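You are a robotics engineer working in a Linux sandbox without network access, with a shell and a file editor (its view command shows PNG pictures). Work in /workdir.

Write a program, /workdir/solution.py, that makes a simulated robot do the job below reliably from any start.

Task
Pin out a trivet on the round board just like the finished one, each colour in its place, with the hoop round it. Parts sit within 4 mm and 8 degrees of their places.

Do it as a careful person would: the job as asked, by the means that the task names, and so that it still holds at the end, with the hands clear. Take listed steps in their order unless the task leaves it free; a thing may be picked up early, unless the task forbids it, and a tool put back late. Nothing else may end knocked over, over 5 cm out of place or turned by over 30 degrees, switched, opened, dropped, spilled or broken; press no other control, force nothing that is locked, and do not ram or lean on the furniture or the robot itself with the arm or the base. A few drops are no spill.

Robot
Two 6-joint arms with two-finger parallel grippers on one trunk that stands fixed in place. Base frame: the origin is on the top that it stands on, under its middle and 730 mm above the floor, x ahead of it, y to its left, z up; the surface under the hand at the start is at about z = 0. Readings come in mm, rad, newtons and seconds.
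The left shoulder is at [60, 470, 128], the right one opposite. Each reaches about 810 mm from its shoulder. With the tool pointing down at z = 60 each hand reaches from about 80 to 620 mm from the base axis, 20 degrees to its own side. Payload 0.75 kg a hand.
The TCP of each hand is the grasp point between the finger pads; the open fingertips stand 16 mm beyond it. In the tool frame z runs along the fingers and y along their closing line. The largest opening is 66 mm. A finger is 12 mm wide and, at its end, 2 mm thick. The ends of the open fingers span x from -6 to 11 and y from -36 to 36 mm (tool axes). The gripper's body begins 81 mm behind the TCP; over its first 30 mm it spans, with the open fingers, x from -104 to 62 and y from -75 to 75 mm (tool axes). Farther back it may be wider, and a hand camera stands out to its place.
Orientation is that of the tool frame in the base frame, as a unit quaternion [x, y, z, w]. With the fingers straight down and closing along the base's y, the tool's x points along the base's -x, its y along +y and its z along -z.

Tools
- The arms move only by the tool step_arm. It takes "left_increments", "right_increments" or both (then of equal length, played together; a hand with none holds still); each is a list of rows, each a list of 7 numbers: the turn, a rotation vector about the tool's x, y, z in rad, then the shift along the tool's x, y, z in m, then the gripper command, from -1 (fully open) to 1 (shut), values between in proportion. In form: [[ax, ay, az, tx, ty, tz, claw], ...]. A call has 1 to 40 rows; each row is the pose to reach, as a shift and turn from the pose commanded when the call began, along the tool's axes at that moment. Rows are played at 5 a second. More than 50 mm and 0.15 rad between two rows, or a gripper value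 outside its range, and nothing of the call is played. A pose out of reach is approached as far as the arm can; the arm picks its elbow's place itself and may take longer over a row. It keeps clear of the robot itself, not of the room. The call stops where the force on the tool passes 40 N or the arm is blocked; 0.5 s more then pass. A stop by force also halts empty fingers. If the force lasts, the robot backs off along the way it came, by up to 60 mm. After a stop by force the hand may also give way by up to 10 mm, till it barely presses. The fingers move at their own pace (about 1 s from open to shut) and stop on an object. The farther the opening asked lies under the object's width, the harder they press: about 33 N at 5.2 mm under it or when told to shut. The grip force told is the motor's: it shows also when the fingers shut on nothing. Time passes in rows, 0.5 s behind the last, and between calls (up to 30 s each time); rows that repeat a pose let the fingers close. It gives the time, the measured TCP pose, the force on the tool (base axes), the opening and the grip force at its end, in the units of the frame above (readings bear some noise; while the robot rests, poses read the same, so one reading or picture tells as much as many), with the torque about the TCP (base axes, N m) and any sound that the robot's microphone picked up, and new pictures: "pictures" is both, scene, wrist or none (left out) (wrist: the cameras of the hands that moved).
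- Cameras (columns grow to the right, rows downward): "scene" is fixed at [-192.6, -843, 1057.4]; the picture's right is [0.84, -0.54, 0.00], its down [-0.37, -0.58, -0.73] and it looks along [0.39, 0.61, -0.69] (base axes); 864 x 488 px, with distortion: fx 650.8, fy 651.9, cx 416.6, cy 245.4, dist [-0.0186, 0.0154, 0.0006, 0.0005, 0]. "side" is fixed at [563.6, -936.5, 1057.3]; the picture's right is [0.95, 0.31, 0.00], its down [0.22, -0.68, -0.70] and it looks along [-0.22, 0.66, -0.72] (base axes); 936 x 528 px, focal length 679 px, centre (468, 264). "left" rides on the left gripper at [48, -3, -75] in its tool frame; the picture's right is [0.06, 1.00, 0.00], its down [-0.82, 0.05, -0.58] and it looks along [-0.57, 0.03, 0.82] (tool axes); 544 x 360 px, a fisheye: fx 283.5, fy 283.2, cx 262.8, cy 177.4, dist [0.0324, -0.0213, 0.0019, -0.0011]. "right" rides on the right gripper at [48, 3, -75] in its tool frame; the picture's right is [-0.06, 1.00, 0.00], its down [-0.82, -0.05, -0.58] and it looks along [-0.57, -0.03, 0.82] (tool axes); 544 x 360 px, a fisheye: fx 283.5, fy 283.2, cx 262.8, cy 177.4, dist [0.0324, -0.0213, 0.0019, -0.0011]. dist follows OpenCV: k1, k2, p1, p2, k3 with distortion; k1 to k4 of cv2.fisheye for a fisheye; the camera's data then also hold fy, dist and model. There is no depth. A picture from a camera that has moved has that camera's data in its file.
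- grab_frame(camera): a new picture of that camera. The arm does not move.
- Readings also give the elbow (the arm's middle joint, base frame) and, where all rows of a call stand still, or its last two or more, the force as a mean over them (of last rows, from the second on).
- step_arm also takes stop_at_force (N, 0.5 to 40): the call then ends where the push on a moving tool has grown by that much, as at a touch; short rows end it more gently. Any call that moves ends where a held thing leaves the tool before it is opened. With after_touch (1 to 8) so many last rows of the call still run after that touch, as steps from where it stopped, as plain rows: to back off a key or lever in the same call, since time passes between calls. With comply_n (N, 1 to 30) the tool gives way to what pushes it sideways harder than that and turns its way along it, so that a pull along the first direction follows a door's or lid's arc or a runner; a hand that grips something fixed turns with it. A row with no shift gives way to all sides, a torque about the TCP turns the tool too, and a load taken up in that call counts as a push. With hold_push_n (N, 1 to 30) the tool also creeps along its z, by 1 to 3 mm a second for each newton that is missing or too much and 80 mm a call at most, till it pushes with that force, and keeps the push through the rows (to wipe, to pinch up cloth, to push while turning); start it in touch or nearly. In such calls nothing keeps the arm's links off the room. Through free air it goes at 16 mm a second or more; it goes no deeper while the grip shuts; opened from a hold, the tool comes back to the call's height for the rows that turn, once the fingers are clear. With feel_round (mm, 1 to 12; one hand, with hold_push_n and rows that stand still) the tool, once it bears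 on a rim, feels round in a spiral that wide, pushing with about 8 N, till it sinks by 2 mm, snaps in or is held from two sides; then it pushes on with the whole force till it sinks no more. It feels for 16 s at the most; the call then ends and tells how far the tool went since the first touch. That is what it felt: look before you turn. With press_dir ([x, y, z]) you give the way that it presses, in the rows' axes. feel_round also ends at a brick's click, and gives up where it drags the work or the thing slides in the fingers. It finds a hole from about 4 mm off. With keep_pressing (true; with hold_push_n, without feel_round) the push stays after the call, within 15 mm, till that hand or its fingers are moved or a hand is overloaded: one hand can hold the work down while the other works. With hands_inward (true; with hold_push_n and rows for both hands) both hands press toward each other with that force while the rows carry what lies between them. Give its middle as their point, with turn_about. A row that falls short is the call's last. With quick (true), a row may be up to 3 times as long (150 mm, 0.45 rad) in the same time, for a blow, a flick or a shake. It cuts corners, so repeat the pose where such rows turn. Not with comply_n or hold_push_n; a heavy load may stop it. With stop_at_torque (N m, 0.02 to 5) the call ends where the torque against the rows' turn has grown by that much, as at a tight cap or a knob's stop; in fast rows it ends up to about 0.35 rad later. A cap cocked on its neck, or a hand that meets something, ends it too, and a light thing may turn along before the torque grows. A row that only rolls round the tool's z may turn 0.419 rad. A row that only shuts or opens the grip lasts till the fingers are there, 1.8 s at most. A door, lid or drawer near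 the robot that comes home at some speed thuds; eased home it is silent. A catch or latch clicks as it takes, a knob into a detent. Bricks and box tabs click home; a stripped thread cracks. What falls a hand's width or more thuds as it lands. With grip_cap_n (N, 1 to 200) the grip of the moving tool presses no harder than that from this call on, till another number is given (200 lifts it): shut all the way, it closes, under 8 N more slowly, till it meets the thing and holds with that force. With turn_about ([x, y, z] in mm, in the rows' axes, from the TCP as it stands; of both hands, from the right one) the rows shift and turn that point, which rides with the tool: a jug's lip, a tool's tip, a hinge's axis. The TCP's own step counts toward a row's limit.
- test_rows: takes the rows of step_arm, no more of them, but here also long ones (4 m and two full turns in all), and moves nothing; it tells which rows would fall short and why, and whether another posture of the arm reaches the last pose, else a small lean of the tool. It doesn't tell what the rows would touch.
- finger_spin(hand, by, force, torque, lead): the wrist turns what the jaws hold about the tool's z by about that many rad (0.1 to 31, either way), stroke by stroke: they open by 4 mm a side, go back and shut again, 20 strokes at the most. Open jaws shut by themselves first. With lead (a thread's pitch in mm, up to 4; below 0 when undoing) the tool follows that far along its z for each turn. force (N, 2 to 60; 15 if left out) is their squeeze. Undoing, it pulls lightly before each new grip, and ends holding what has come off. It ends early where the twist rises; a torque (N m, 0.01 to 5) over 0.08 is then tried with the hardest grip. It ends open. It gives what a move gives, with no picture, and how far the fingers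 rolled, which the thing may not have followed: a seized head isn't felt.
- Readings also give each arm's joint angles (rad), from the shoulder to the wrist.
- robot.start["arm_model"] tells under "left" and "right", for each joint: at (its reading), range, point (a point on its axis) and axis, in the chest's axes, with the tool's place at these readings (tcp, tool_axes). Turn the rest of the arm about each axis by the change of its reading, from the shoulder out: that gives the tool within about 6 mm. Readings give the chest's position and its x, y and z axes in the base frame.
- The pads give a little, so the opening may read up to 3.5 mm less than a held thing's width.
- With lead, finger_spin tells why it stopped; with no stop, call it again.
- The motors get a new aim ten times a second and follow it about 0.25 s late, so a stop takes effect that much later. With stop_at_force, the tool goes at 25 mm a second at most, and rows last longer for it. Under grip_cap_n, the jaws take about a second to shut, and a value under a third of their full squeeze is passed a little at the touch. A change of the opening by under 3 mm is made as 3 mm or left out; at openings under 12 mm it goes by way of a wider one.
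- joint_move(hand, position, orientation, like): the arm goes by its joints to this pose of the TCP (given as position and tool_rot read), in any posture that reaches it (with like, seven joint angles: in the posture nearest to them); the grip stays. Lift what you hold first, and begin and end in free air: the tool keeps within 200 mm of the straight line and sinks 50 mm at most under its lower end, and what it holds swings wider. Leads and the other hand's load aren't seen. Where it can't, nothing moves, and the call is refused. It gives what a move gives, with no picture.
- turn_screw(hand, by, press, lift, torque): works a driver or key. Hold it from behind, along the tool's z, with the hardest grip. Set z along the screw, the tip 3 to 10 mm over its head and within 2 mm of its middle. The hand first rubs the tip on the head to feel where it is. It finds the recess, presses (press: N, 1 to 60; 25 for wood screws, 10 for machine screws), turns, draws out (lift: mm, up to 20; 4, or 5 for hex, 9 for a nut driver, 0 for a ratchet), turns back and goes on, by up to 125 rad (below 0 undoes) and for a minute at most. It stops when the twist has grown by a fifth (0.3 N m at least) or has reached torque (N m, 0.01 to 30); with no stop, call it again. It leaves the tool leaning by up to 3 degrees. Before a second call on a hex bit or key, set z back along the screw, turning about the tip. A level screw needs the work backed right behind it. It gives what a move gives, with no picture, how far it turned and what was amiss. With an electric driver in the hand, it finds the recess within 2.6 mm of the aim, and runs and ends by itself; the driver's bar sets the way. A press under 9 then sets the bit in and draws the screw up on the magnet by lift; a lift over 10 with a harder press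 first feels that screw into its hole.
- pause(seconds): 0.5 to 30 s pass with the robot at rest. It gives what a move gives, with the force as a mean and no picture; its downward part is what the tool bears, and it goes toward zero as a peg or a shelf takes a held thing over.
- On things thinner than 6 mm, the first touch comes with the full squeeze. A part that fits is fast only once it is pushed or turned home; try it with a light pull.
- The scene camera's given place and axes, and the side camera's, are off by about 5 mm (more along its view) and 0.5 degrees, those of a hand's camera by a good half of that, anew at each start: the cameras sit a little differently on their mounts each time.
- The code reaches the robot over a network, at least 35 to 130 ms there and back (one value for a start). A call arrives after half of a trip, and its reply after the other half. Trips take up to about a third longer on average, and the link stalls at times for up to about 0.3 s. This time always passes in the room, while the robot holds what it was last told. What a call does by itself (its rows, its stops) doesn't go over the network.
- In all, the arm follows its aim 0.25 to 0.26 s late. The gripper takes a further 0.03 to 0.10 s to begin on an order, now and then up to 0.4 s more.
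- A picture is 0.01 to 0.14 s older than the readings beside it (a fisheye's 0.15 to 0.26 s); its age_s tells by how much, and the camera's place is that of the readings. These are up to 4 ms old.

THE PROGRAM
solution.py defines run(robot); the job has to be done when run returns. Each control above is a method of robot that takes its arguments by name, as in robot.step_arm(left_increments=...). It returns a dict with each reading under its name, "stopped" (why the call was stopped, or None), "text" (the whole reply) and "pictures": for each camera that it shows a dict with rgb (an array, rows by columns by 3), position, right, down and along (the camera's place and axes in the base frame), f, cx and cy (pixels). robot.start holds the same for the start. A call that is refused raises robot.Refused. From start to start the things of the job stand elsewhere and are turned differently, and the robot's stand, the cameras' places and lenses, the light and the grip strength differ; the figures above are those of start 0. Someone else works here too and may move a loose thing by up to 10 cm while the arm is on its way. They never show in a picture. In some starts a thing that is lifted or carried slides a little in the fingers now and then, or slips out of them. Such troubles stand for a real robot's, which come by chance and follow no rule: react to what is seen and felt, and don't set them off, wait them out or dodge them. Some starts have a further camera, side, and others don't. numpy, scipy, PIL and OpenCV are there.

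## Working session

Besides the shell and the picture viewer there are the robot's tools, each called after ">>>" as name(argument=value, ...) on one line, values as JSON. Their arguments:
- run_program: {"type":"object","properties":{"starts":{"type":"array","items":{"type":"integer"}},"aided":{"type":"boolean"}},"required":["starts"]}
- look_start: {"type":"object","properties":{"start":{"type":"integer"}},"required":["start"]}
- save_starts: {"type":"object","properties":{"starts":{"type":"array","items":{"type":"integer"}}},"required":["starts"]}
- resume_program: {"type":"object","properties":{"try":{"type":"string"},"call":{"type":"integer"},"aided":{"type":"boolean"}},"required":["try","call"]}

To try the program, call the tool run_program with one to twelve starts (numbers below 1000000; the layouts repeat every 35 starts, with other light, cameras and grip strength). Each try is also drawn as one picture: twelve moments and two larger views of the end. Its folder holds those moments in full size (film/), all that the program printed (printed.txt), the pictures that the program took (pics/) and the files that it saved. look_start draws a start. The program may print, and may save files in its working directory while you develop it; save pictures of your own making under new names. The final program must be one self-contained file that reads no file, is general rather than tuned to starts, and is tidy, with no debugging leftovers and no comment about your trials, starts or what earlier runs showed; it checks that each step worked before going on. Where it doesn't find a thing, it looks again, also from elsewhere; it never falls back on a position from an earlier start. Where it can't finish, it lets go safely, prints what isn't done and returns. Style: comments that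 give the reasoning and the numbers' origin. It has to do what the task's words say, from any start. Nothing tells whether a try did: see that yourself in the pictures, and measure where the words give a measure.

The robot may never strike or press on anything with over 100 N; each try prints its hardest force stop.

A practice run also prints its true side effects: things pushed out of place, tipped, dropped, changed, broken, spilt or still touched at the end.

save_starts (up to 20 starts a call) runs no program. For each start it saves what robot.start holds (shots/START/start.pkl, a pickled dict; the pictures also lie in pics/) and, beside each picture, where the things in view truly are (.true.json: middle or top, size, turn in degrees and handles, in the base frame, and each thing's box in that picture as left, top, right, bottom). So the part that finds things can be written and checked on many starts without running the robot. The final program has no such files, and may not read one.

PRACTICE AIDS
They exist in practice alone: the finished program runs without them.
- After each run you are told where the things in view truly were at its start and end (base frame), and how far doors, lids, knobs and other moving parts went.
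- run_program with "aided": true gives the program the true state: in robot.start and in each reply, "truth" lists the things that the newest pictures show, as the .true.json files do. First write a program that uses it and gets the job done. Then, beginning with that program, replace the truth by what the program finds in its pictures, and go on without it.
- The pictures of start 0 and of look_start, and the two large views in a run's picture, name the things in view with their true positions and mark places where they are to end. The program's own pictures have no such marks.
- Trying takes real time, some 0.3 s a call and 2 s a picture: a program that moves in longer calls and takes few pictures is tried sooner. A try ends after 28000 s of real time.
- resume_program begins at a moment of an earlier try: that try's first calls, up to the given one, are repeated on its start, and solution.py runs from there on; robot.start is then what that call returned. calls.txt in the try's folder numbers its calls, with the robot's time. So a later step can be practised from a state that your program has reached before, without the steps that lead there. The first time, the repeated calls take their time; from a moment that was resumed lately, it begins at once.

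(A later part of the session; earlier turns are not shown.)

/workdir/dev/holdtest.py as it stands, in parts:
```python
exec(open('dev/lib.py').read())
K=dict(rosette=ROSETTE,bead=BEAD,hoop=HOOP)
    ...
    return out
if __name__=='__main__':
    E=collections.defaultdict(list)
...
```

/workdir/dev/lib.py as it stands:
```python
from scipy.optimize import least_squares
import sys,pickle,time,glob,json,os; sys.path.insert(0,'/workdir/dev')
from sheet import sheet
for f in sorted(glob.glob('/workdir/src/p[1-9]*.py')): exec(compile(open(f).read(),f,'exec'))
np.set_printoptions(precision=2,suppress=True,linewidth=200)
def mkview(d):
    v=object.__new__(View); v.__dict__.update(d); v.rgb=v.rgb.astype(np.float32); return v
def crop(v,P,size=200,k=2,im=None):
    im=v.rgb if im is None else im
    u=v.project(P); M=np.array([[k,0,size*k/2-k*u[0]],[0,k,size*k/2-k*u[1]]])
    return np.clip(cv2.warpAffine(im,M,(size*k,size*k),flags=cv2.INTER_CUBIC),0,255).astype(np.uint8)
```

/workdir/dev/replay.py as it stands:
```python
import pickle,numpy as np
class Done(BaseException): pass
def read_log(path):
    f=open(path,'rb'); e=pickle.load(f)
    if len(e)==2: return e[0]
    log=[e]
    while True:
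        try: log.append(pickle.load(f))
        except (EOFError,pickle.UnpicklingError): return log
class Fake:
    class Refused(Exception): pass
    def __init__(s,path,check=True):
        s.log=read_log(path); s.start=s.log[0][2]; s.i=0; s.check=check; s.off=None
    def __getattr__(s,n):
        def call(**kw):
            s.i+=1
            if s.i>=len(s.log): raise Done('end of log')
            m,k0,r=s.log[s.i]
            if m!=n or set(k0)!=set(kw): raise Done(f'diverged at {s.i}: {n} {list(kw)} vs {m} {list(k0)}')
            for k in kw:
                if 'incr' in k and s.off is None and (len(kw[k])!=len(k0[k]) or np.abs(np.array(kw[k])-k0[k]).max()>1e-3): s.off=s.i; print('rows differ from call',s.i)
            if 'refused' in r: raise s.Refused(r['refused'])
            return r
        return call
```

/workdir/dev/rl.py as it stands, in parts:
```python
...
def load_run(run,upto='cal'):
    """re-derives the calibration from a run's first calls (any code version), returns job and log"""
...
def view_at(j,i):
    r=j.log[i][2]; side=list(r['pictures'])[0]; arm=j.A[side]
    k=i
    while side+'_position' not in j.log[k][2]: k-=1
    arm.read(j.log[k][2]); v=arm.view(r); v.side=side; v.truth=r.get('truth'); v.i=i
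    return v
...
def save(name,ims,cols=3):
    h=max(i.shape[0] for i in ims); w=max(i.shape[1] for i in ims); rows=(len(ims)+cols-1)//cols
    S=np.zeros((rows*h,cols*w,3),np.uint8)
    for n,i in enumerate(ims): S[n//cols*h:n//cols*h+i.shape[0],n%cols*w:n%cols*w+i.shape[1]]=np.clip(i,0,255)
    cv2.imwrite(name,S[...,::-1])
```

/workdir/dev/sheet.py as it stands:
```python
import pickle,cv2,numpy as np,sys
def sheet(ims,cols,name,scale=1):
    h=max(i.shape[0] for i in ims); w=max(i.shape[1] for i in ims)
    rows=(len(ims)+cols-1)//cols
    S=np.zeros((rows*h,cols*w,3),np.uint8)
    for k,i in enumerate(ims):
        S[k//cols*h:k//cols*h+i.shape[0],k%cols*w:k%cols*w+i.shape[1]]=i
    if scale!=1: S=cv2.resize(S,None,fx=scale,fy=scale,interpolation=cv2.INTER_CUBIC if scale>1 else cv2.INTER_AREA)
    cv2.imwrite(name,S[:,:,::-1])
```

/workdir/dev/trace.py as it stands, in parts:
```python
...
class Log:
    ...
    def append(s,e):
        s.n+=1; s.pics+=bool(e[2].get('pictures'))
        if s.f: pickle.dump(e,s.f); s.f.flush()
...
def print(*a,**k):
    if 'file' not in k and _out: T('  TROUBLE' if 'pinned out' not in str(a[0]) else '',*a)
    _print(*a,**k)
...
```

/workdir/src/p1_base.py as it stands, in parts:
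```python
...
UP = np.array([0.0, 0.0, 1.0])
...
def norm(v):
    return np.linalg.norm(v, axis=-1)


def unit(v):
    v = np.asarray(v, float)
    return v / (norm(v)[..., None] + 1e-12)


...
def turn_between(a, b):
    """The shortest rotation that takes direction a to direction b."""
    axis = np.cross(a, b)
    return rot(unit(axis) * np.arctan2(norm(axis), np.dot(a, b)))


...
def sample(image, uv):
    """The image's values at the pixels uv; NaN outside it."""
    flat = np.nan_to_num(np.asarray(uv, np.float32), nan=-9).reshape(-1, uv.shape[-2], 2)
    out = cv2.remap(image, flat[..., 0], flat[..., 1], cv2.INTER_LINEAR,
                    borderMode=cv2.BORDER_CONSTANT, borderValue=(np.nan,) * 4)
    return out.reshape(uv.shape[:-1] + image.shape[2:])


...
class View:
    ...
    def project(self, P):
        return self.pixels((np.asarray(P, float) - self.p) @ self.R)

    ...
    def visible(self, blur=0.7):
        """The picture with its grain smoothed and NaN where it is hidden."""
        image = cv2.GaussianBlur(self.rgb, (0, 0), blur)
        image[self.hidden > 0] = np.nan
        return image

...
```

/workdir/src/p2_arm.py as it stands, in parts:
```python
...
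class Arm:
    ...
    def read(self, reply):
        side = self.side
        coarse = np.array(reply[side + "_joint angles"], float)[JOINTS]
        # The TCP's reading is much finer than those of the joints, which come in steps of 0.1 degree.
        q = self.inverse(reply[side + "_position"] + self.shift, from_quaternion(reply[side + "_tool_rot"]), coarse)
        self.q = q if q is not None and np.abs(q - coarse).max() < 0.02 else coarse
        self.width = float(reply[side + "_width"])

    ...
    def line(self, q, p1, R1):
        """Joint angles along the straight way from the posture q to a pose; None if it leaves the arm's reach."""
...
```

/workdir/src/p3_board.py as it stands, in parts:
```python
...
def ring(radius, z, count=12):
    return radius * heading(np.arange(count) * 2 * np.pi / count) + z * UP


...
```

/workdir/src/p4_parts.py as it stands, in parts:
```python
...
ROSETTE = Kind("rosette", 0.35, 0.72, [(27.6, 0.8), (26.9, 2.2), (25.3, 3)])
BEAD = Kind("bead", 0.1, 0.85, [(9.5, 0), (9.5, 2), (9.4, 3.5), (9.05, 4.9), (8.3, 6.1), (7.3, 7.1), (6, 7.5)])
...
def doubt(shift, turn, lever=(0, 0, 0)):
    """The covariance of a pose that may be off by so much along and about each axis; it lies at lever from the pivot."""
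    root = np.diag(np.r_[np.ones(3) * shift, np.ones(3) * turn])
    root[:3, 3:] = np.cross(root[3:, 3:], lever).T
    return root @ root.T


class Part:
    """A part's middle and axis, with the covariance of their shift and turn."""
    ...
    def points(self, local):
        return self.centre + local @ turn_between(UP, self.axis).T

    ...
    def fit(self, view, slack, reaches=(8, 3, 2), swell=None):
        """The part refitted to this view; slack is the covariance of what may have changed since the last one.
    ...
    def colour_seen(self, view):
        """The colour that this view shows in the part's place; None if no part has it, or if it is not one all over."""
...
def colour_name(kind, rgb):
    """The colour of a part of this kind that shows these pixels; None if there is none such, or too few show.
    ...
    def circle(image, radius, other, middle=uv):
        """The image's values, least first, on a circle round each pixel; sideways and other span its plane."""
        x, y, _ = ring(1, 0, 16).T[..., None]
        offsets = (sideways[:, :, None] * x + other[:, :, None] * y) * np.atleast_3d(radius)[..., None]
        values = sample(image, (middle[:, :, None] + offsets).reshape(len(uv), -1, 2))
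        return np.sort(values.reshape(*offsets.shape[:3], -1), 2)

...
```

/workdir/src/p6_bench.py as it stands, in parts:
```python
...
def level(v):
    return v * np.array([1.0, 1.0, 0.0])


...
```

```bash
cd /workdir && grep -v "notice\|settle\|shift" runs/014_start543/trace.txt | cut -c1-200 | head -150
```

```text
   5     11 board [320.  50.  18.] stand [574.6 118.  107. ] 10
  13     40 cal left 8 [324.6  39.8  18. ] 0.0 [-0.  -0.5 -0.   0.7  1.4  2.4] [-0.   0.  -1.8] chi 1.26
  20     70 cal right 6 [327.3  41.3  18. ] 0.4 [-0.7  0.   0.2  1.9  1.1  1. ] [ 0.   0.2 -0.3] chi 1.10
  24     91 sample sbcrbcrcgcgcg [580.5 111.  106. ] 12
  42    173 FILL striped rosette [327.3  41.3  21. ]
  44    184   inspect [445.8 344.4  20.4] -> striped rosette [444.2 344.1  25.1] t0 m0.73 [true striped [448.0, 344.0, 25.0] t0]
  44    184   grasp left hold [ 3.   0.  11.5] tilt 6 turn 5 direct
  51    198    load [ 3.9  0.  11.3] [7.  0.1] m0.68 sw0.4 w54.8 new at [445.7 344.7  26.8] t0 [true striped [449.0, 344.0, 26.0] t0]
  53    205    load [ 3.9  0.  11.3] [7.  0.1] m0.68 sw0.4 w54.8 same at [325.6  41.3  53.1] t2 [true striped [328.0, 41.0, 54.0] t3]
  55    207    load [ 3.9  0.  11.3] [7.  0.1] m0.68 sw0.4 w54.8 same at [328.2  40.8  47.6] t2 [true striped [330.0, 40.0, 48.0] t3]
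  59    212    load [ 3.9  0.  11.3] [7.  0.1] m0.68 sw0.4 w54.8 same at [328.4  41.7  32.6] t0 [true striped [330.0, 41.0, 33.0] t1]
  59    212   insert True
  62    218    shows striped rosette [-0.  -0.2 -0.1] t1 m0.87 s1.00 striped [true striped [330.0, 40.0, 21.0] t0]
  62    218 DONE striped rosette [true striped [330.0, 40.0, 21.0] t0]
  62    218 FILL black rosette [376.7  70.2  21. ]
  64    225   inspect [357.1 210.   25.2] -> black rosette [356.6 212.5  25.1] t0 m0.78 [true black [360.0, 212.0, 25.0] t0]
  64    225   grasp left hold [ 3.   0.  11.5] tilt 6 turn 5 direct
  71    238    load [ 3.3  0.1 11.3] [7.2 0. ] m0.79 sw0.5 w54.8 new at [357.3 214.1  25.8] t1 [true black [360.0, 213.0, 25.0] t0]
  73    244    load [ 3.3  0.1 11.3] [7.2 0. ] m0.79 sw0.5 w54.8 same at [375.3  70.6  53.1] t2 [true black [378.0, 69.0, 52.0] t3]
  75    245    load [ 3.3  0.1 11.3] [7.2 0. ] m0.79 sw0.5 w54.8 same at [377.2  71.9  46.4] t2 [true black [380.0, 70.0, 46.0] t3]
  85    257    load [ 2.8  0.1 11. ] [14.9  0.2] m0.57 sw0.5 w54.8 new at [378.5  69.1  29.3] t8 [true black [380.0, 69.0, 29.0] t14]
  85    257   insert True
  88    263    NOSHOW black rosette [ 0.1 -0.2  0.2] t0 m0.84 s1.00 None [true black [380.0, 68.0, 21.0] t0]
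  89    267    NOSHOW black rosette [ 0.  -0.3  0.1] t1 m0.82 s1.00 red [true black [380.0, 68.0, 21.0] t0]
  91    277    ARRIVE OFF [-0.6  0.8 -4.3]
  92    285   inspect [378.5  69.1  21. ] -> None
  95    299   inspect [359.3 393.6  19.7] -> black rosette [355.9 388.1  25.1] t0 m0.78 [true black [360.0, 388.0, 25.0] t0]
  95    299   grasp left hold [ 3.   0.  11.5] tilt 6 turn -3 direct
  99    309    load [ 2.   0.1 10.5] [ 6.3 -0.4] m0.82 sw0.3 w54.4 new at [356.  388.8  25.8] t1 [true black [360.0, 388.0, 25.0] t0]
 101    317    load [ 2.   0.1 10.5] [ 6.3 -0.4] m0.82 sw0.3 w54.4 same at [376.7  70.4  53.4] t2 [true black [379.0, 70.0, 53.0] t3]
 103    319    load [ 2.   0.1 10.5] [ 6.3 -0.4] m0.82 sw0.3 w54.4 same at [377.2  69.4  46. ] t2 [true black [379.0, 68.0, 45.0] t2]
 106    323    load [ 2.   0.1 10.5] [ 6.3 -0.4] m0.82 sw0.3 w54.4 same at [377.1  69.1  32.2] t0 [true black [379.0, 68.0, 31.0] t1]
 106    323   insert True
 109    329    NOSHOW black rosette [-0.  -0.3  3.1] t6 m0.77 s1.00 None [true black [379.0, 68.0, 26.0] t0]
 110    333    NOSHOW black rosette [ 0.1 -0.4  2.5] t5 m0.74 s1.00 red [true black [379.0, 68.0, 26.0] t0]
 113    350   inspect [377.1  69.1  21. ] -> None
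 159    584   inspect [375.7  64.6  22.7] -> None
 186    729   inspect [375.3  66.6  23.3] -> None
 214    899   TROUBLE No black rosette was found.
 214    899 FAILED black rosette [true black [380.0, 68.0, 21.0] t0]
 214    899 FILL cream rosette [327.   98.5  21. ]
 218    922   inspect [449.1 253.5  18.9] -> cream rosette [445.4 258.4  25.3] t0 m0.77 [true cream [447.0, 255.0, 25.0] t0]
 218    922   grasp left hold [ 3.   0.  11.5] tilt 6 turn -31 direct
 225    939    load [ 3.   0.1 10.5] [ 5.5 -1. ] m0.69 sw0.7 w54.8 new at [444.2 256.6  26.3] t1 [true cream [447.0, 256.0, 25.0] t0]
 227    945    load [ 3.   0.1 10.5] [ 5.5 -1. ] m0.69 sw0.7 w54.8 same at [326.8  97.5  56.5] t2 [true cream [329.0, 96.0, 57.0] t2]
 229    947    load [ 3.   0.1 10.5] [ 5.5 -1. ] m0.69 sw0.7 w54.8 same at [329.5  97.3  48.8] t2 [true cream [332.0, 96.0, 49.0] t2]
 235    954    load [ 3.   0.1 10.5] [ 5.5 -1. ] m0.69 sw0.7 w54.8 same at [326.9  99.   33.2] t0 [true cream [329.0, 98.0, 33.0] t1]
 235    954   insert True
 238    960    shows cream rosette [-0.3 -0.2 -0. ] t1 m0.82 s1.00 cream [true cream [330.0, 97.0, 21.0] t0]
 238    960 DONE cream rosette [true cream [330.0, 97.0, 21.0] t0]
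 238    960 FILL red rosette [277.7  69.6  21. ]
 240    968   inspect [375.4  69.6  25.1] -> red rosette [374.5  69.5  26.6] t0 m0.72 [true black [379.0, 68.0, 26.0] t0]
 240    968   grasp left hold [ 3.   0.  11.5] tilt 0 turn 41 direct
 247    982    load [ 3.3  0.1 11.6] [-1.1 -0.2] m0.73 sw0.3 w54.4 new at [377.9  69.7  27.1] t1 [true black [380.0, 69.0, 27.0] t0]
 249    989    load [ 3.3  0.1 11.6] [-1.1 -0.2] m0.73 sw0.3 w54.4 same at [276.4  69.7  55.2] t3 [true black [279.0, 69.0, 56.0] t3]
 251    991    load [ 3.3  0.1 11.6] [-1.1 -0.2] m0.73 sw0.3 w54.4 same at [278.6  70.3  45.6] t2 [true black [281.0, 69.0, 46.0] t2]
 261   1002    load [ 3.3  0.1 11.6] [-1.1 -0.2] m0.73 sw0.3 w54.4 same at [278.   69.3  30.1] t0 [true black [280.0, 68.0, 31.0] t1]
 261   1002   insert True
 264   1008    NOSHOW red rosette [-0.3 -0.9  2.4] t7 m0.76 s1.00 black [true black [280.0, 68.0, 21.0] t0]
 265   1011    NOSHOW red rosette [-0.9 -0.4  0.6] t0 m0.70 s1.00 None [true black [280.0, 68.0, 21.0] t0]
 267   1017   inspect [278.   69.3  21. ] -> red rosette [277.1  69.   26.8] t0 m0.72 [true black [280.0, 68.0, 26.0] t0]
 267   1017   grasp right hold [ 3.   0.  11.5] tilt 6 turn -55 direct
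 277   1045    load [ 1.4 -0.3  9.9] [2.1 0.5] m0.71 sw-0.2 w54.8 new at [276.1  69.2  26.9] t4 [true black [280.0, 68.0, 26.0] t0]
 279   1052    load [ 1.4 -0.3  9.9] [2.1 0.5] m0.71 sw-0.2 w54.8 same at [279.   69.   54.6] t2 [true black [282.0, 69.0, 54.0] t3]
 281   1054    load [ 1.4 -0.3  9.9] [2.1 0.5] m0.71 sw-0.2 w54.8 same at [278.   70.7  49.9] t1 [true black [281.0, 70.0, 49.0] t3]
 289   1065    load [ 2.  -0.4  9.8] [2.7 0.2] m0.79 sw-0.2 w54.8 new at [277.5  69.1  34.5] t1 [true black [281.0, 69.0, 34.0] t6]
 289   1065   insert True
 294   1085    NOSHOW red rosette [-0.2 -0.6  2.8] t6 m0.75 s1.00 None [true black [280.0, 69.0, 26.0] t0]
 295   1088    shows red rosette [-0.4  0.2  0.6] t1 m0.71 s1.00 red [true black [280.0, 68.0, 21.0] t0]
 295   1088 DONE red rosette [true black [280.0, 68.0, 21.0] t0]
 295   1088 FILL black rosette [278.   12.4  21. ]
 304   1124    ARRIVE OFF [-0.2 -3.5 -2.9]
 390   1598   TROUBLE No black rosette was found.
 390   1598 FAILED black rosette 
 390   1598 FILL cream rosette [327.7 -15.8  21. ]
 394   1618   inspect [260.8 338.9  18.2] -> cream rosette [267.5 344.8  25. ] t0 m0.68 [true cream [272.0, 344.0, 25.0] t0]
 394   1618   grasp left hold [ 3.   0.  11.5] tilt 6 turn -3 direct
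 398   1629    load [ 2.5 -0.1 10.9] [ 4.9 -0.9] m0.72 sw0.2 w54.8 new at [268.  345.2  25. ] t1 [true cream [272.0, 344.0, 25.0] t0]
 400   1638    load [ 2.5 -0.1 10.9] [ 4.9 -0.9] m0.72 sw0.2 w54.0 same at [328.5 -14.1  51.8] t2 [true cream [331.0, -15.0, 51.0] t1]
 402   1639    load [ 2.5 -0.1 10.9] [ 4.9 -0.9] m0.72 sw0.2 w54.0 same at [328.5 -15.7  46.9] t2 [true cream [331.0, -17.0, 47.0] t1]
 406   1644    load [ 2.5 -0.1 10.9] [ 4.9 -0.9] m0.72 sw0.2 w54.0 same at [327.6 -16.7  32.9] t0 [true cream [330.0, -18.0, 32.0] t1]
 406   1644   insert True
 409   1650    shows cream rosette [ 0.2 -0.3  0.2] t1 m0.80 s1.00 cream [true cream [330.0, -18.0, 21.0] t0]
 409   1650 DONE cream rosette [true cream [330.0, -18.0, 21.0] t0]
 409   1650 FILL red rosette [377.   13.1  21. ]
 411   1659   inspect [268.7 256.4  24.2] -> red rosette [268.1 256.5  25. ] t0 m0.89 [true red [272.0, 256.0, 25.0] t0]
 411   1659   grasp left hold [ 3.   0.  11.5] tilt 6 turn 5 direct
 416   1670    load [ 3.1  0.1 10.6] [7.4 0.2] m0.89 sw0.2 w54.4 new at [269.4 257.5  25.4] t1 [true red [273.0, 256.0, 25.0] t0]
 418   1677    load [ 3.1  0.1 10.6] [7.4 0.2] m0.89 sw0.2 w54.4 same at [376.4  14.4  52.2] t1 [true red [378.0, 13.0, 51.0] t3]
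 420   1679    load [ 3.1  0.1 10.6] [7.4 0.2] m0.89 sw0.2 w54.4 same at [378.   13.1  47.3] t1 [true red [380.0, 12.0, 46.0] t3]
 431   1691    load [ 3.1  0.1 10.6] [7.4 0.2] m0.89 sw0.2 w54.4 same at [376.9  13.1  31.4] t0 [true red [379.0, 12.0, 30.0] t2]
 431   1691   insert True
 434   1697    shows red rosette [-0.3 -0.3  0.4] t0 m0.86 s1.00 red [true red [379.0, 11.0, 21.0] t0]
 434   1697 DONE red rosette [true red [379.0, 11.0, 21.0] t0]
 434   1697 FILL cream bead [402.5  41.8  25.5]
 437   1714   inspect [ 336.8 -112.1   11.3] -> cream bead [ 337.1 -122.     7.5] t0 m0.95 [true cream [340.0, -123.0, 8.0] t0]
 437   1714   grasp right hold [ 3.  0. 11.] tilt 12 turn -5 direct
 445   1729    load [ 5.3 -0.5 12. ] [12.4  0.7] m0.93 sw0.0 w17.4 new at [ 337.3 -122.3    8.4] t1 [true cream [341.0, -123.0, 8.0] t0]
 447   1736    ARRIVE OFF [-0.2 -1.1 -5.5]
 447   1736    load [ 5.3 -0.5 12. ] [12.4  0.7] m0.93 sw0.0 w17.4 same at [406.8  51.2  53.8] t3 [true cream [409.0, 51.0, 54.0] t3]
 449   1738    load [ 5.3 -0.5 12. ] [12.4  0.7] m0.93 sw0.0 w17.4 same at [403.8  40.8  48.6] t1 [true cream [406.0, 41.0, 48.0] t1]
 452   1742    load [ 5.3 -0.5 12. ] [12.4  0.7] m0.93 sw0.0 w17.4 same at [402.9  39.9  32.4] t0 [true cream [406.0, 40.0, 32.0] t1]
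 452   1742   insert True
 456   1761    shows cream bead [0.1 0.3 0. ] t2 m0.85 s1.00 cream [true cream [405.0, 40.0, 26.0] t0]
 456   1761 DONE cream bead [true cream [405.0, 40.0, 26.0] t0]
 456   1761 FILL green bead [364.5 106.7  25.5]
 459   1780   inspect [416.2 -46.8  10. ] -> green bead [418.  -47.6   7.3] t0 m0.91 [true green [421.0, -47.0, 8.0] t0]
 459   1780   grasp left hold [ 3.  0. 11.] tilt 18 turn 9 direct
 470   1807   TROUBLE Trying again for the green bead: the fingers did not get down round the green bead.
 474   1828   inspect [418.  -47.6   7.3] -> green bead [419.5 -45.5   7.3] t0 m0.89 [true green [422.0, -45.0, 8.0] t0]
 474   1828   grasp right hold [ 3.  0. 11.] tilt 24 turn 61 direct
 479   1839    load [ 2.4 -0.6 10.7] [23.6  0.4] m0.91 sw-0.2 w17.8 new at [420.  -43.8   6.9] t1 [true green [423.0, -45.0, 8.0] t0]
 481   1846    load [ 2.4 -0.6 10.7] [23.6  0.4] m0.91 sw-0.2 w17.8 same at [367.6 117.6  57.1] t3 [true green [370.0, 117.0, 57.0] t3]
 483   1848    load [ 2.4 -0.6 10.7] [23.6  0.4] m0.91 sw-0.2 w17.8 same at [365.  106.   51.4] t2 [true green [367.0, 105.0, 51.0] t1]
 494   1862    load [ 2.4 -0.6 10.7] [23.6  0.4] m0.91 sw-0.2 w17.8 same at [365.1 106.   33.7] t0 [true green [368.0, 105.0, 33.0] t1]
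 494   1862   insert True
 499   1882    shows green bead [-0.3 -0.3 -0.2] t2 m0.92 s1.00 green [true green [367.0, 105.0, 26.0] t0]
 499   1882 DONE green bead [true green [367.0, 105.0, 26.0] t0]
 499   1882 FILL cream bead [289.3 106.2  25.5]
 502   1898   inspect [  32.3 -261.8    9.9] -> cream bead [  35.6 -261.4    7.6] t0 m0.96 [true cream [39.0, -264.0, 8.0] t0]
 502   1898   grasp right hold [ 3.  0. 11.] tilt 12 turn 18 direct
 506   1909    load [ 3.8 -0.7  9.8] [11.4 -0.2] m0.94 sw0.4 w17.8 new at [  36.7 -259.5    8.5] t1 [true cream [41.0, -263.0, 8.0] t0]
 507   1911   insert False
 508   1917    load [ 3.8 -0.7  9.8] [11.4 -0.2] m0.94 sw0.4 w17.8 same at [182.1  -1.7  32.3] t2 [true cream [185.0, -4.0, 32.0] t2]
 511   1921   SETDOWN [179.4   0.6   9.1]
 516   1943   inspect [179.4   0.6   7.5] -> cream bead [180.4   0.5   7.6] t0 m0.94 [true cream [182.0, -1.0, 8.0] t0]
 516   1943   grasp left hold [ 3.  0. 11.] tilt -0 turn 4 direct
 519   1951    load [ 2.8  0.  11.4] [-4.6  0.1] m0.94 sw0.3 w17.8 new at [181.1   0.4   7.5] t5 [true cream [183.0, -2.0, 8.0] t0]
 521   1957    load [ 2.8  0.  11.4] [-4.6  0.1] m0.94 sw0.3 w17.8 same at [297.8  98.6  60. ] t4 [true cream [301.0, 97.0, 59.0] t1]
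 523   1959    load [ 2.8  0.  11.4] [-4.6  0.1] m0.94 sw0.3 w17.8 same at [290.3 106.7  49. ] t2 [true cream [293.0, 105.0, 48.0] t3]
 527   1964    load [ 2.8  0.  11.4] [-4.6  0.1] m0.94 sw0.3 w17.8 same at [289.1 106.9  32.7] t0 [true cream [292.0, 105.0, 31.0] t5]
 527   1964   insert True
 530   1970    NOSHOW cream bead [ 0.2 -0.2  0.2] t7 m0.56 s1.00 cream [true cream [293.0, 105.0, 26.0] t0]
 531   1973    shows cream bead [-0.  -0.1  0.1] t2 m0.82 s1.00 cream [true cream [293.0, 105.0, 26.0] t0]
 531   1973 DONE cream bead [true cream [293.0, 105.0, 26.0] t0]
 531   1973 FILL green bead [252.1  40.8  25.5]
 533   1979   inspect [173.4  73.7  10.5] -> green bead [174.   74.8   7.4] t0 m0.94 [true green [177.0, 74.0, 8.0] t0]
 533   1979   grasp left hold [ 3.  0. 11.] tilt -0 turn -2 direct
 538   1990    load [ 2.4  0.1 10.5] [-4.1 -0.2] m0.93 sw-0.0 w17.8 new at [174.7  75.1   7. ] t4 [true green [176.0, 74.0, 8.0] t0]
 540   1996    load [ 2.4  0.1 10.5] [-4.1 -0.2] m0.93 sw-0.0 w17.8 same at [257.8  31.7  58.5] t3 [true green [260.0, 30.0, 58.0] t1]
 542   1998    load [ 2.4  0.1 10.5] [-4.1 -0.2] m0.93 sw-0.0 w17.8 same at [251.2  41.1  50.1] t2 [true green [253.0, 40.0, 50.0] t2]
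 553   2011    load [2.3 0.3 9.5] [-11.2  -0.4] m0.95 sw-0.0 w17.4 new at [253.3  41.3  34.8] t7 [true green [255.0, 40.0, 34.0] t2]
 553   2011   insert True
 556   2017    shows green bead [-0.4 -0.7  0. ] t2 m0.96 s1.00 green [true green [254.0, 40.0, 26.0] t0]
 556   2017 DONE green bead [true green [254.0, 40.0, 26.0] t0]
 556   2017 FILL cream bead [290.2 -24.   25.5]
 559   2030   inspect [ 247.9 -404.5   11.3] -> cream bead [ 248.8 -409.9    7.5] t0 m0.92 [true cream [253.0, -410.0, 8.0] t0]
 559   2030   grasp right hold [ 3.  0. 11.] tilt 0 turn 2 direct
 566   2042    load [ 4.5 -0.5 11.5] [1. 0.] m0.96 sw-0.1 w17.4 new at [ 248.7 -410.3    8.4] t1 [true cream [254.0, -411.0, 8.0] t1]
 568   2052    load [ 4.5 -0.5 11.5] [1. 0.] m0.96 sw-0.1 w17.4 same at [288.3 -13.8  57.7] t3 [true cream [291.0, -14.0, 56.0] t3]
```

View /workdir/runs/014_start543/film.png

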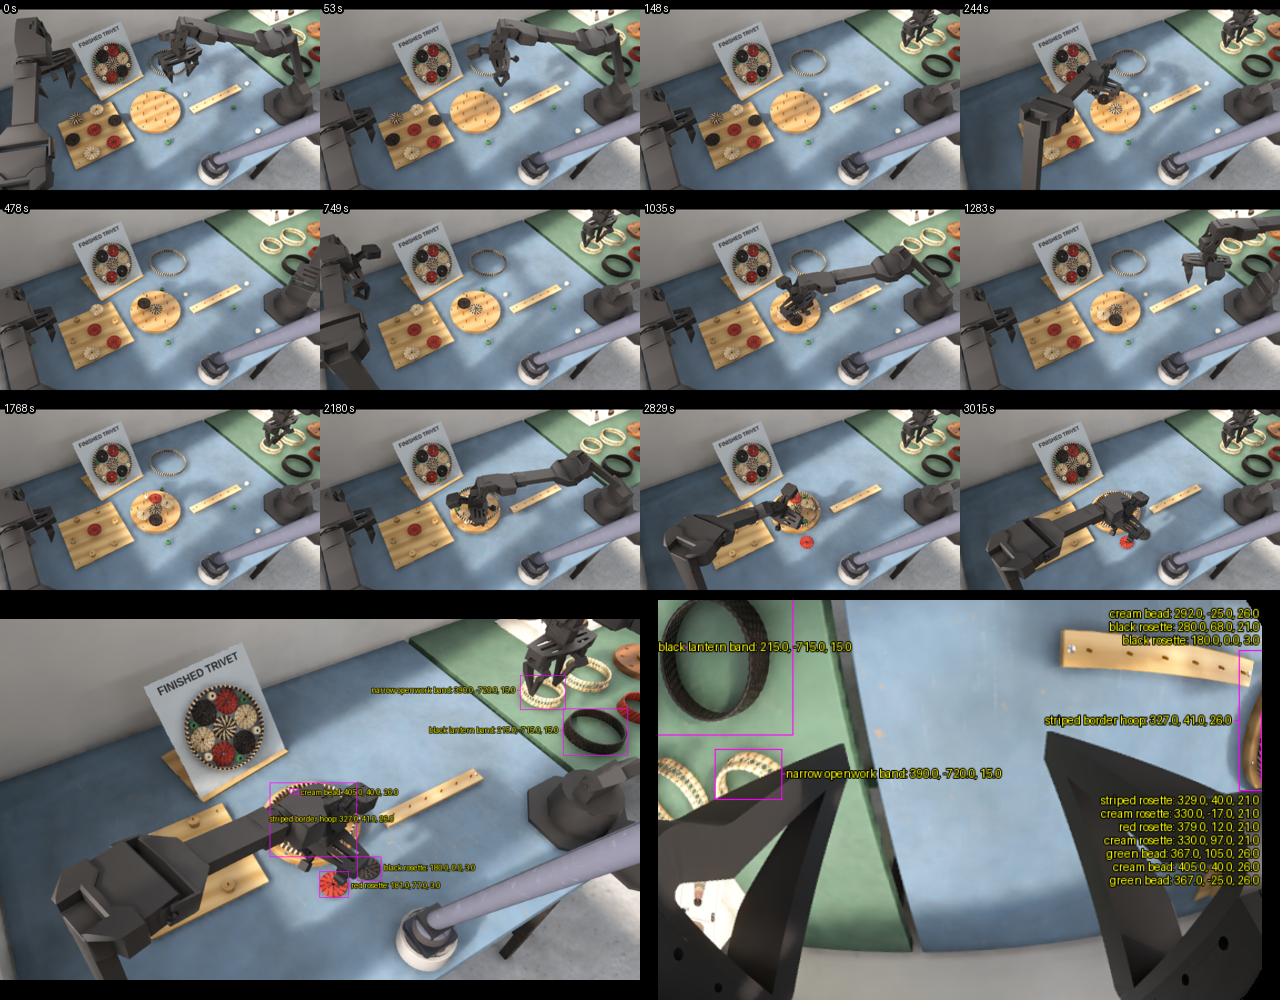

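```bash
cd /workdir && cat > dev/m14.py <<'E'
exec(open('dev/rl.py').read())
j=load_run('014_start543'); ims=[]
print([a.gains for a in j.arms],[np.median([s.colour for s in a.sights],0) for a in j.arms])
for i in (63,64,88,89,90,91,92,239,240,264,295,434):
    v=view_at(j,i); 
    for t in v.truth:
        if 'rosette' in t['name'] and t['name'].split()[0] in('black','red'):
            p=Part(ROSETTE,None,np.array(t['centre'])+[-3,1,0],UP,doubt(3,.02)).fit(v,doubt(1,.01),(14,6,3,2))
            if p.seen<.7 or p.match<.5: continue
            P=p.points(np.stack([ring(r,3,48) for r in (14,17,20,23)],1)); rgb=sample(v.visible(.4),v.project(P)).reshape(-1,3)+3
            e=np.percentile(v.rgb[::4,::4].mean(2),85)
            print(i,v.side,t['name'],t['centre'],p.colour_seen(v),'rgb',np.nanmedian(rgb,0),'log',np.log(np.nanmedian(rgb/rgb[:,1:2],0)),'light',np.log(np.nanpercentile(rgb.mean(1),[20,50,80])/e),f'e{e:.0f}')
    if i in (64,88,89,91,240,295): ims.append(v.rgb)
save('t.png',ims,3)
E
python dev/m14.py
```

```text
[array([1.01, 1.  , 1.05], dtype=float32), array([0.98, 1.01, 1.05], dtype=float32)] [array([1.24, 1.  , 0.65], dtype=float32), array([1.28, 0.99, 0.65], dtype=float32)]
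63 left black rosette [360.0, 212.0, 25.0] black rgb [68.9  58.56 54.68] log [ 0.17  0.   -0.07] light [-1.37 -1.12 -1.  ] e186
64 left red rosette [360.0, 300.0, 25.0] red rgb [143.2   71.45  68.38] log [ 0.68  0.   -0.05] light [-0.8  -0.56 -0.44] e165
64 left black rosette [360.0, 212.0, 25.0] black rgb [62.58 51.71 47.56] log [ 0.18  0.   -0.08] light [-1.39 -1.12 -0.98] e165
88 left black rosette [380.0, 68.0, 21.0] None rgb [69.99 57.81 53.69] log [ 0.21  0.   -0.07] light [-1.39 -1.12 -0.97] e185
89 left red rosette [360.0, 300.0, 25.0] red rgb [132.17  62.51  57.36] log [ 0.75  0.   -0.07] light [-0.93 -0.79 -0.7 ] e186
89 left black rosette [380.0, 68.0, 21.0] red rgb [61.39 48.51 43.  ] log [ 0.26  0.   -0.11] light [-1.47 -1.28 -1.17] e186
90 left black rosette [380.0, 68.0, 21.0] None rgb [68.71 55.62 51.42] log [ 0.21  0.   -0.07] light [-1.38 -1.14 -0.97] e183
91 left red rosette [360.0, 300.0, 25.0] red rgb [141.29  67.95  62.05] log [ 0.74  0.   -0.07] light [-0.93 -0.79 -0.68] e199
91 left black rosette [380.0, 68.0, 21.0] red rgb [66.51 52.77 47.39] log [ 0.25  0.   -0.1 ] light [-1.46 -1.28 -1.15] e199
92 left black rosette [380.0, 68.0, 21.0] None rgb [71.59 59.13 54.8 ] log [ 0.21  0.   -0.07] light [-1.38 -1.13 -1.  ] e193
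239 left black rosette [379.0, 68.0, 26.0] None rgb [71.33 58.51 54.91] log [ 0.2   0.   -0.07] light [-1.36 -1.13 -0.98] e191
239 left black rosette [380.0, 68.0, 21.0] None rgb [70.43 58.32 54.04] log [ 0.2   0.   -0.07] light [-1.38 -1.14 -0.98] e191
240 left black rosette [379.0, 68.0, 26.0] red rgb [67.31 54.5  49.88] log [ 0.23  0.   -0.1 ] light [-1.41 -1.24 -1.11] e198
240 left red rosette [360.0, 300.0, 25.0] red rgb [140.38  67.41  61.74] log [ 0.74  0.   -0.07] light [-0.92 -0.79 -0.69] e198
240 left black rosette [380.0, 68.0, 21.0] red rgb [67.02 54.61 49.51] log [ 0.23  0.   -0.1 ] light [-1.41 -1.24 -1.12] e198
264 left black rosette [280.0, 68.0, 26.0] black rgb [67.76 56.19 52.92] log [ 0.19  0.   -0.07] light [-1.36 -1.1  -0.97] e176
264 left black rosette [280.0, 68.0, 21.0] black rgb [67.15 56.59 52.9 ] log [ 0.19  0.   -0.06] light [-1.4  -1.09 -0.97] e176
295 left black rosette [280.0, 69.0, 26.0] red rgb [63.26 51.71 47.37] log [ 0.21  0.   -0.09] light [-1.5  -1.22 -1.08] e182
295 left black rosette [280.0, 68.0, 21.0] red rgb [62.82 52.02 47.43] log [ 0.21  0.   -0.09] light [-1.47 -1.21 -1.08] e182
434 left red rosette [379.0, 11.0, 21.0] red rgb [219.95  80.33  67.65] log [ 1.    0.   -0.18] light [-0.57 -0.42 -0.33] e187
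```

View /workdir/t.png

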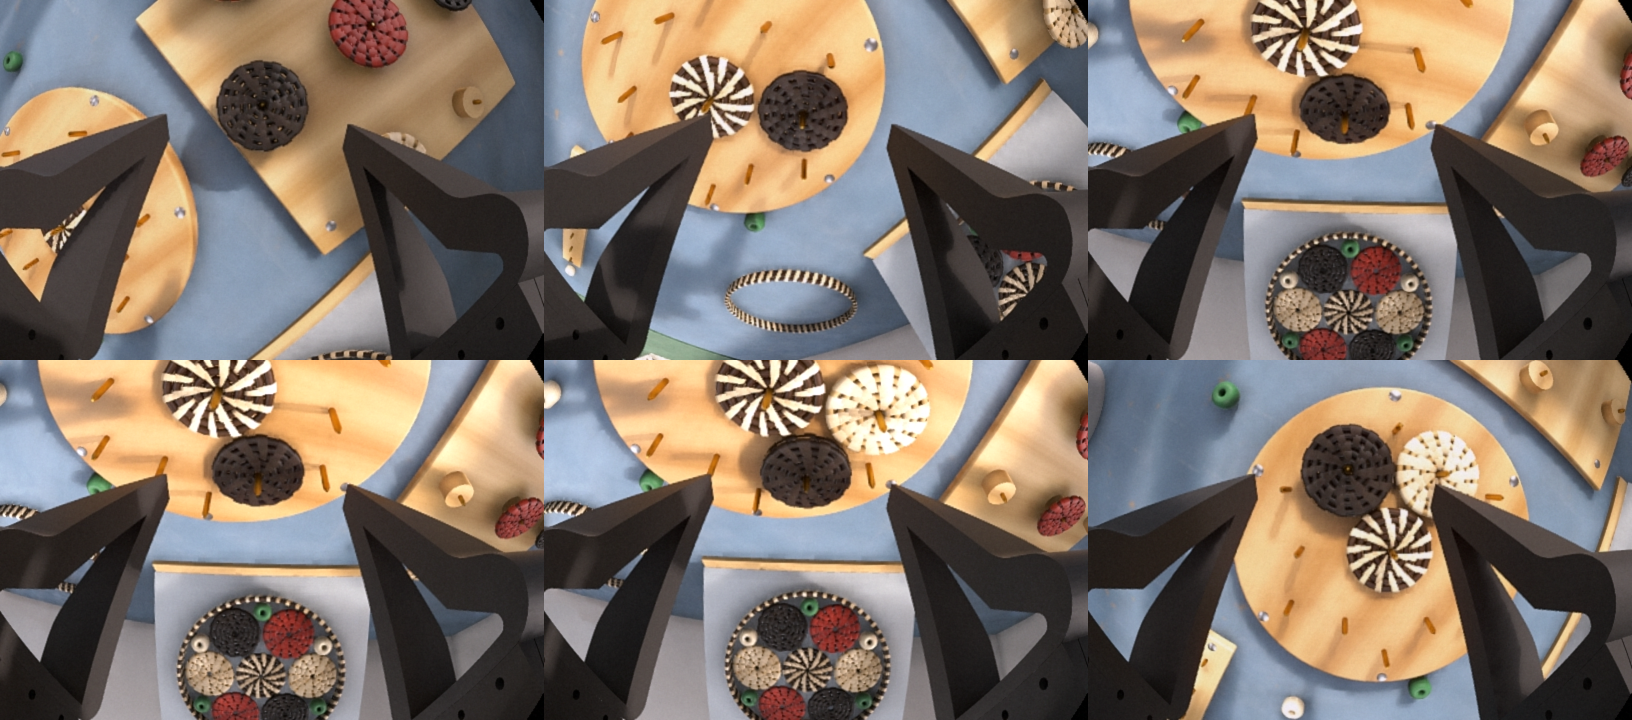

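```bash
cd /workdir && cat > dev/mkcol.py <<'E'
exec(open('dev/rl.py').read())
for run in sys.argv[1:]:
    if os.path.exists(f'cache/{run}.col'): continue
    j=load_run(run); off=level(j.board.centre-[min((230,280,330),key=lambda x:abs(x-j.board.centre[0])),40,0]); out=[]
    for i,(n,kw,r) in enumerate(j.log[:450]):
        P=r.get('pictures') or {}
        if i<21 or not ('left' in P or 'right' in P) or n=='start': continue
        v=view_at(j,i)
        if j.A[v.side].width<60: continue
        e=np.percentile(v.rgb[::4,::4].mean(2),85); im=v.visible(.4)
        for t in v.truth:
            k=ROSETTE if 'rosette' in t['name'] else BEAD if 'bead' in t['name'] else None
            if not k or t['tilt']>10: continue
            c=np.array(t['centre'])+off; w=c-v.p
            if norm(w)>430 or unit(w)[2]>-.6 or not np.isfinite(sample(im,v.project(c[None]))).all(): continue
            p=Part(k,None,c,UP,doubt([3,3,1],.01)).fit(v,doubt(0,0),(10,3))
            if p.seen<.6 or p.match<.4: continue
            facing=unit(v.p-p.centre)
            Q=p.centre+np.stack([ring(r,0,24) for r in (4.5,6,7.5)],1)@turn_between(UP,facing).T if k is BEAD else p.points(np.stack([ring(r,3,48) for r in (14,17,20,23)],1))
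            out.append(dict(run=run,i=i,kind=k.name,colour=t['name'].split()[0],raw=sample(im,v.project(Q)),e=e,dist=norm(w),match=p.match,seen=p.seen,pic=crop(v,p.centre,int(2.6*k.radius*283/norm(w)),1)))
    pickle.dump(out,open(f'cache/{run}.col','wb')); print(run,len(out),flush=True)
E
R=($(ls runs | grep '^01[234]_')); time (python dev/mkcol.py ${R[@]:0:14} > /tmp/a.txt & python dev/mkcol.py ${R[@]:14} > /tmp/b.txt; wait); cat /tmp/a.txt /tmp/b.txt | tr '\n' ' '
```

```text
012_start0 206 012_start17 219 012_start23 415 012_start4 239 013_start114 277 013_start150 232 013_start187 249 013_start223 231 013_start265 224 013_start301 243 013_start340 234 013_start379 239 013_start41 294 013_start415 218 013_start453 205 013_start78 199 014_start526 201 014_start527 208 014_start528 252 014_start530 209 014_start532 204 014_start536 204 014_start539 224 014_start540 201 014_start541 239 014_start543 525 014_start544 221 014_start547 321 
real	1m15.696s
user	2m23.964s
sys	0m2.861s
```

```bash
cd /workdir && cat > dev/col.py <<'E'
exec(open('dev/lib.py').read())
D=[d for f in sorted(glob.glob('cache/*.col')) for d in pickle.load(open(f,'rb'))]
def feats(d):
    rgb=(d['raw'].reshape(-1,3)+3)/d['e']; rgb=rgb[np.isfinite(rgb[:,0])]
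    if len(rgb)<20: return np.full(5,np.nan)
    dark,light,bright=np.log(np.percentile(rgb.mean(1),[20,50,80])); red,_,blue=np.log(np.median(rgb/rgb[:,1:2],0))
    return np.array([red,blue,light,bright-dark,bright])
for d in D: d['f']=feats(d)
def classify(d):
    k=dict(rosette=ROSETTE,bead=BEAD)[d['kind']]; rgb=(d['raw']+3)/d['e']
    whole,*sectors=(colour_name(k,s.reshape(-1,3)) for s in [rgb,*np.split(rgb,6)])
    change=np.abs(np.diff(np.log(rgb.sum(2)),axis=0))
    if k is BEAD and whole=='cream' and (change>.2).sum()>.22*np.isfinite(change).sum(): return None
    shown=np.isfinite(rgb[...,0]).reshape(6,-1).mean(1)>1/3
    return whole if sectors.count(whole)>(.45 if k is BEAD else .7)*shown.sum() else None
def report():
    C=collections.Counter((d['kind'],d['colour'],str(classify(d))) for d in D)
    for k in sorted(C): print(k,C[k])
if __name__=='__main__':
    report()
    cols=dict(red=(255,0,0),black=(0,0,0),cream=(230,170,0),striped=(0,0,255),green=(0,160,0)); rng=[(-.9,1.2),(-.7,.3),(-2,.6),(0,2)]; ims=[]
    for kind,a,b in [('rosette',0,2),('rosette',0,1),('rosette',1,3),('rosette',1,2),('rosette',2,3),('bead',0,1)]:
        im=np.full((480,520,3),255,np.uint8); X=lambda v:int((v-rng[a][0])/(rng[a][1]-rng[a][0])*520); Y=lambda v:int(480-(v-rng[b][0])/(rng[b][1]-rng[b][0])*480)
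        for t in np.arange(-2,2.1,.2):
            cv2.line(im,(X(t),0),(X(t),480),(220,220,220)); cv2.line(im,(0,Y(t)),(520,Y(t)),(220,220,220)); cv2.putText(im,f'{t:.1f}',(X(t)-10,475),0,.35,(0,0,0)); cv2.putText(im,f'{t:.1f}',(0,Y(t)+3),0,.35,(0,0,0))
        for d in D:
            if d['kind']==kind and np.isfinite(d['f'][0]): cv2.circle(im,(X(d['f'][a]),Y(d['f'][b])),1,cols[d['colour']],-1)
        n=['red','blue','light','spread']; cv2.putText(im,f'{kind} x {n[a]} y {n[b]}',(40,16),0,.5,(0,0,0)); ims.append(im)
    cv2.imwrite('t.png',np.vstack([np.hstack(ims[:3]),np.hstack(ims[3:])])[...,::-1])
E
python dev/col.py
```

```text
('bead', 'cream', 'None') 27
('bead', 'cream', 'cream') 1251
('bead', 'green', 'None') 3
('bead', 'green', 'green') 1251
('rosette', 'black', 'None') 63
('rosette', 'black', 'black') 1327
('rosette', 'black', 'red') 27
('rosette', 'cream', 'None') 12
('rosette', 'cream', 'cream') 1121
('rosette', 'red', 'None') 2
('rosette', 'red', 'red') 1144
('rosette', 'striped', 'None') 24
('rosette', 'striped', 'cream') 5
('rosette', 'striped', 'striped') 676
```

View /workdir/t.png

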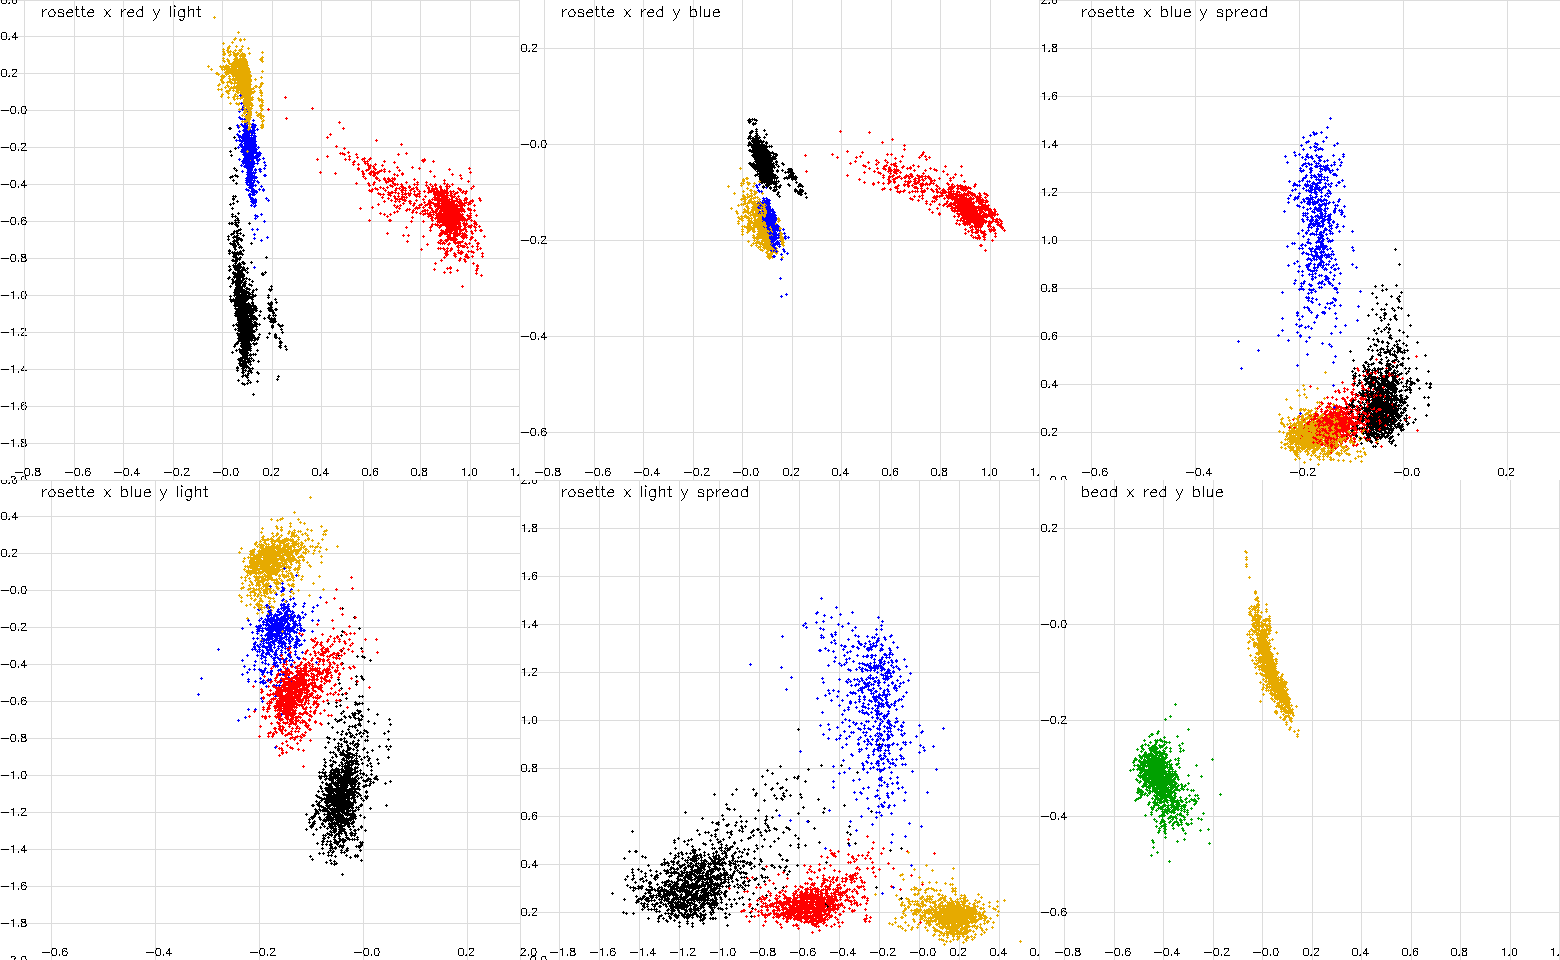

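```bash
cd /workdir && cat > dev/m15.py <<'E'
exec(open('dev/col.py').read().split("if __name__")[0])
exec("from replay"+open('dev/rl.py').read().split("from replay")[1])
rows=[]
for run in sorted({d['run'] for d in D}):
    j=load_run(run); W={'left':[],'right':[]}
    for i in range(6,21):
        r=j.log[i][2]; P=r.get('pictures') or {}
        if not('left' in P or 'right' in P): continue
        v=view_at(j,i); g=j.A[v.side].gains; im=v.visible()/g
        f=lambda P:(lambda rgb:np.r_[np.log(np.nanmedian(rgb/(rgb[:,1:2]+1e-3),0))[[0,2]],np.nanmedian(rgb[:,0])])(sample(im,v.project(P)))
        raw=cv2.GaussianBlur(v.rgb/g,(0,0),1); fi=raw[cv2.erode(v.hidden,np.ones((15,15),np.uint8))>0]; fi=fi[fi.sum(1)<250]
        W[v.side].append(np.r_[f(j.board.centre+np.vstack([ring(r,0,30) for r in (20,40,66,88)])),f(j.board.centre+np.vstack([ring(r,-18,60) for r in (125,140)])),np.log(np.median((fi+1)/(fi[:,1:2]+1),0))[[0,2]],np.median(fi[:,1])])
    side={i:list(j.log[i][2]['pictures'])[0] for i in {d['i'] for d in D if d['run']==run}}
    for s in W:
        lg=np.log(j.A[s].gains); lg=(lg-lg[1])[[0,2]]
        B=[d['f'][:2]-lg for d in D if d['run']==run and d['colour']=='black' and side[d['i']]==s]
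        if len(B)>2: rows.append((run,s,np.nanmedian(W[s],0),np.nanmedian(B,0)))
pickle.dump(rows,open('cache/wb.pkl','wb'))
X=np.array([r[2] for r in rows]); Y=np.array([r[3] for r in rows])
print('raw black sd',Y.std(0),'range',Y.min(0),Y.max(0))
for n,k in (('wood',0),('table',3),('finger',6)):
    e=Y-X[:,k:k+2]; print(n,X[:,k:k+2].mean(0).round(3),'sd',e.std(0).round(3),'max',np.abs(e-e.mean(0)).max(0).round(3))
for r in rows:
    if '543' in r[0] or r[2][2]>245: print(r)
E
python dev/m15.py
```

```text
raw black sd [0.04 0.05] range [ 0.01 -0.22] [ 0.19 -0.01]
wood [ 0.24 -0.44] sd [0.02 0.01] max [0.12 0.04]
table [-0.13  0.08] sd [0.03 0.02] max [0.07 0.06]
finger [ 0.04 -0.05] sd [0.01 0.01] max [0.04 0.04]
('012_start17', 'left', array([  0.18,  -0.37, 253.89,  -0.15,   0.1 , 152.32,   0.02,  -0.03,  54.99], dtype=float32), array([ 0.07, -0.06]))
('012_start17', 'right', array([  0.21,  -0.37, 252.37,  -0.12,   0.12, 159.53,   0.02,   0.01,  56.31], dtype=float32), array([ 0.08, -0.02]))
('012_start23', 'left', array([  0.29,  -0.52, 251.61,  -0.09,   0.02, 151.39,   0.11,  -0.12,  47.19], dtype=float32), array([ 0.17, -0.19]))
('013_start78', 'left', array([  0.21,  -0.41, 253.72,  -0.15,   0.1 , 152.21,   0.03,  -0.04,  53.87], dtype=float32), array([ 0.09, -0.08]))
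('014_start539', 'right', array([  0.25,  -0.48, 250.85,  -0.07,   0.02, 154.82,   0.04,  -0.09,  43.77], dtype=float32), array([ 0.12, -0.13]))
('014_start543', 'left', array([  0.22,  -0.43, 253.87,  -0.1 ,   0.07, 156.31,   0.1 ,  -0.07,  40.82], dtype=float32), array([ 0.19, -0.12]))
('014_start543', 'right', array([  0.25,  -0.43, 189.05,  -0.11,   0.08, 145.16,   0.03,  -0.02,  32.93], dtype=float32), array([ 0.12, -0.07]))/workdir/dev/m15.py:10: RuntimeWarning: All-NaN slice encountered
  f=lambda P:(lambda rgb:np.r_[np.log(np.nanmedian(rgb/(rgb[:,1:2]+1e-3),0))[[0,2]],np.nanmedian(rgb[:,0])])(sample(im,v.project(P)))
```

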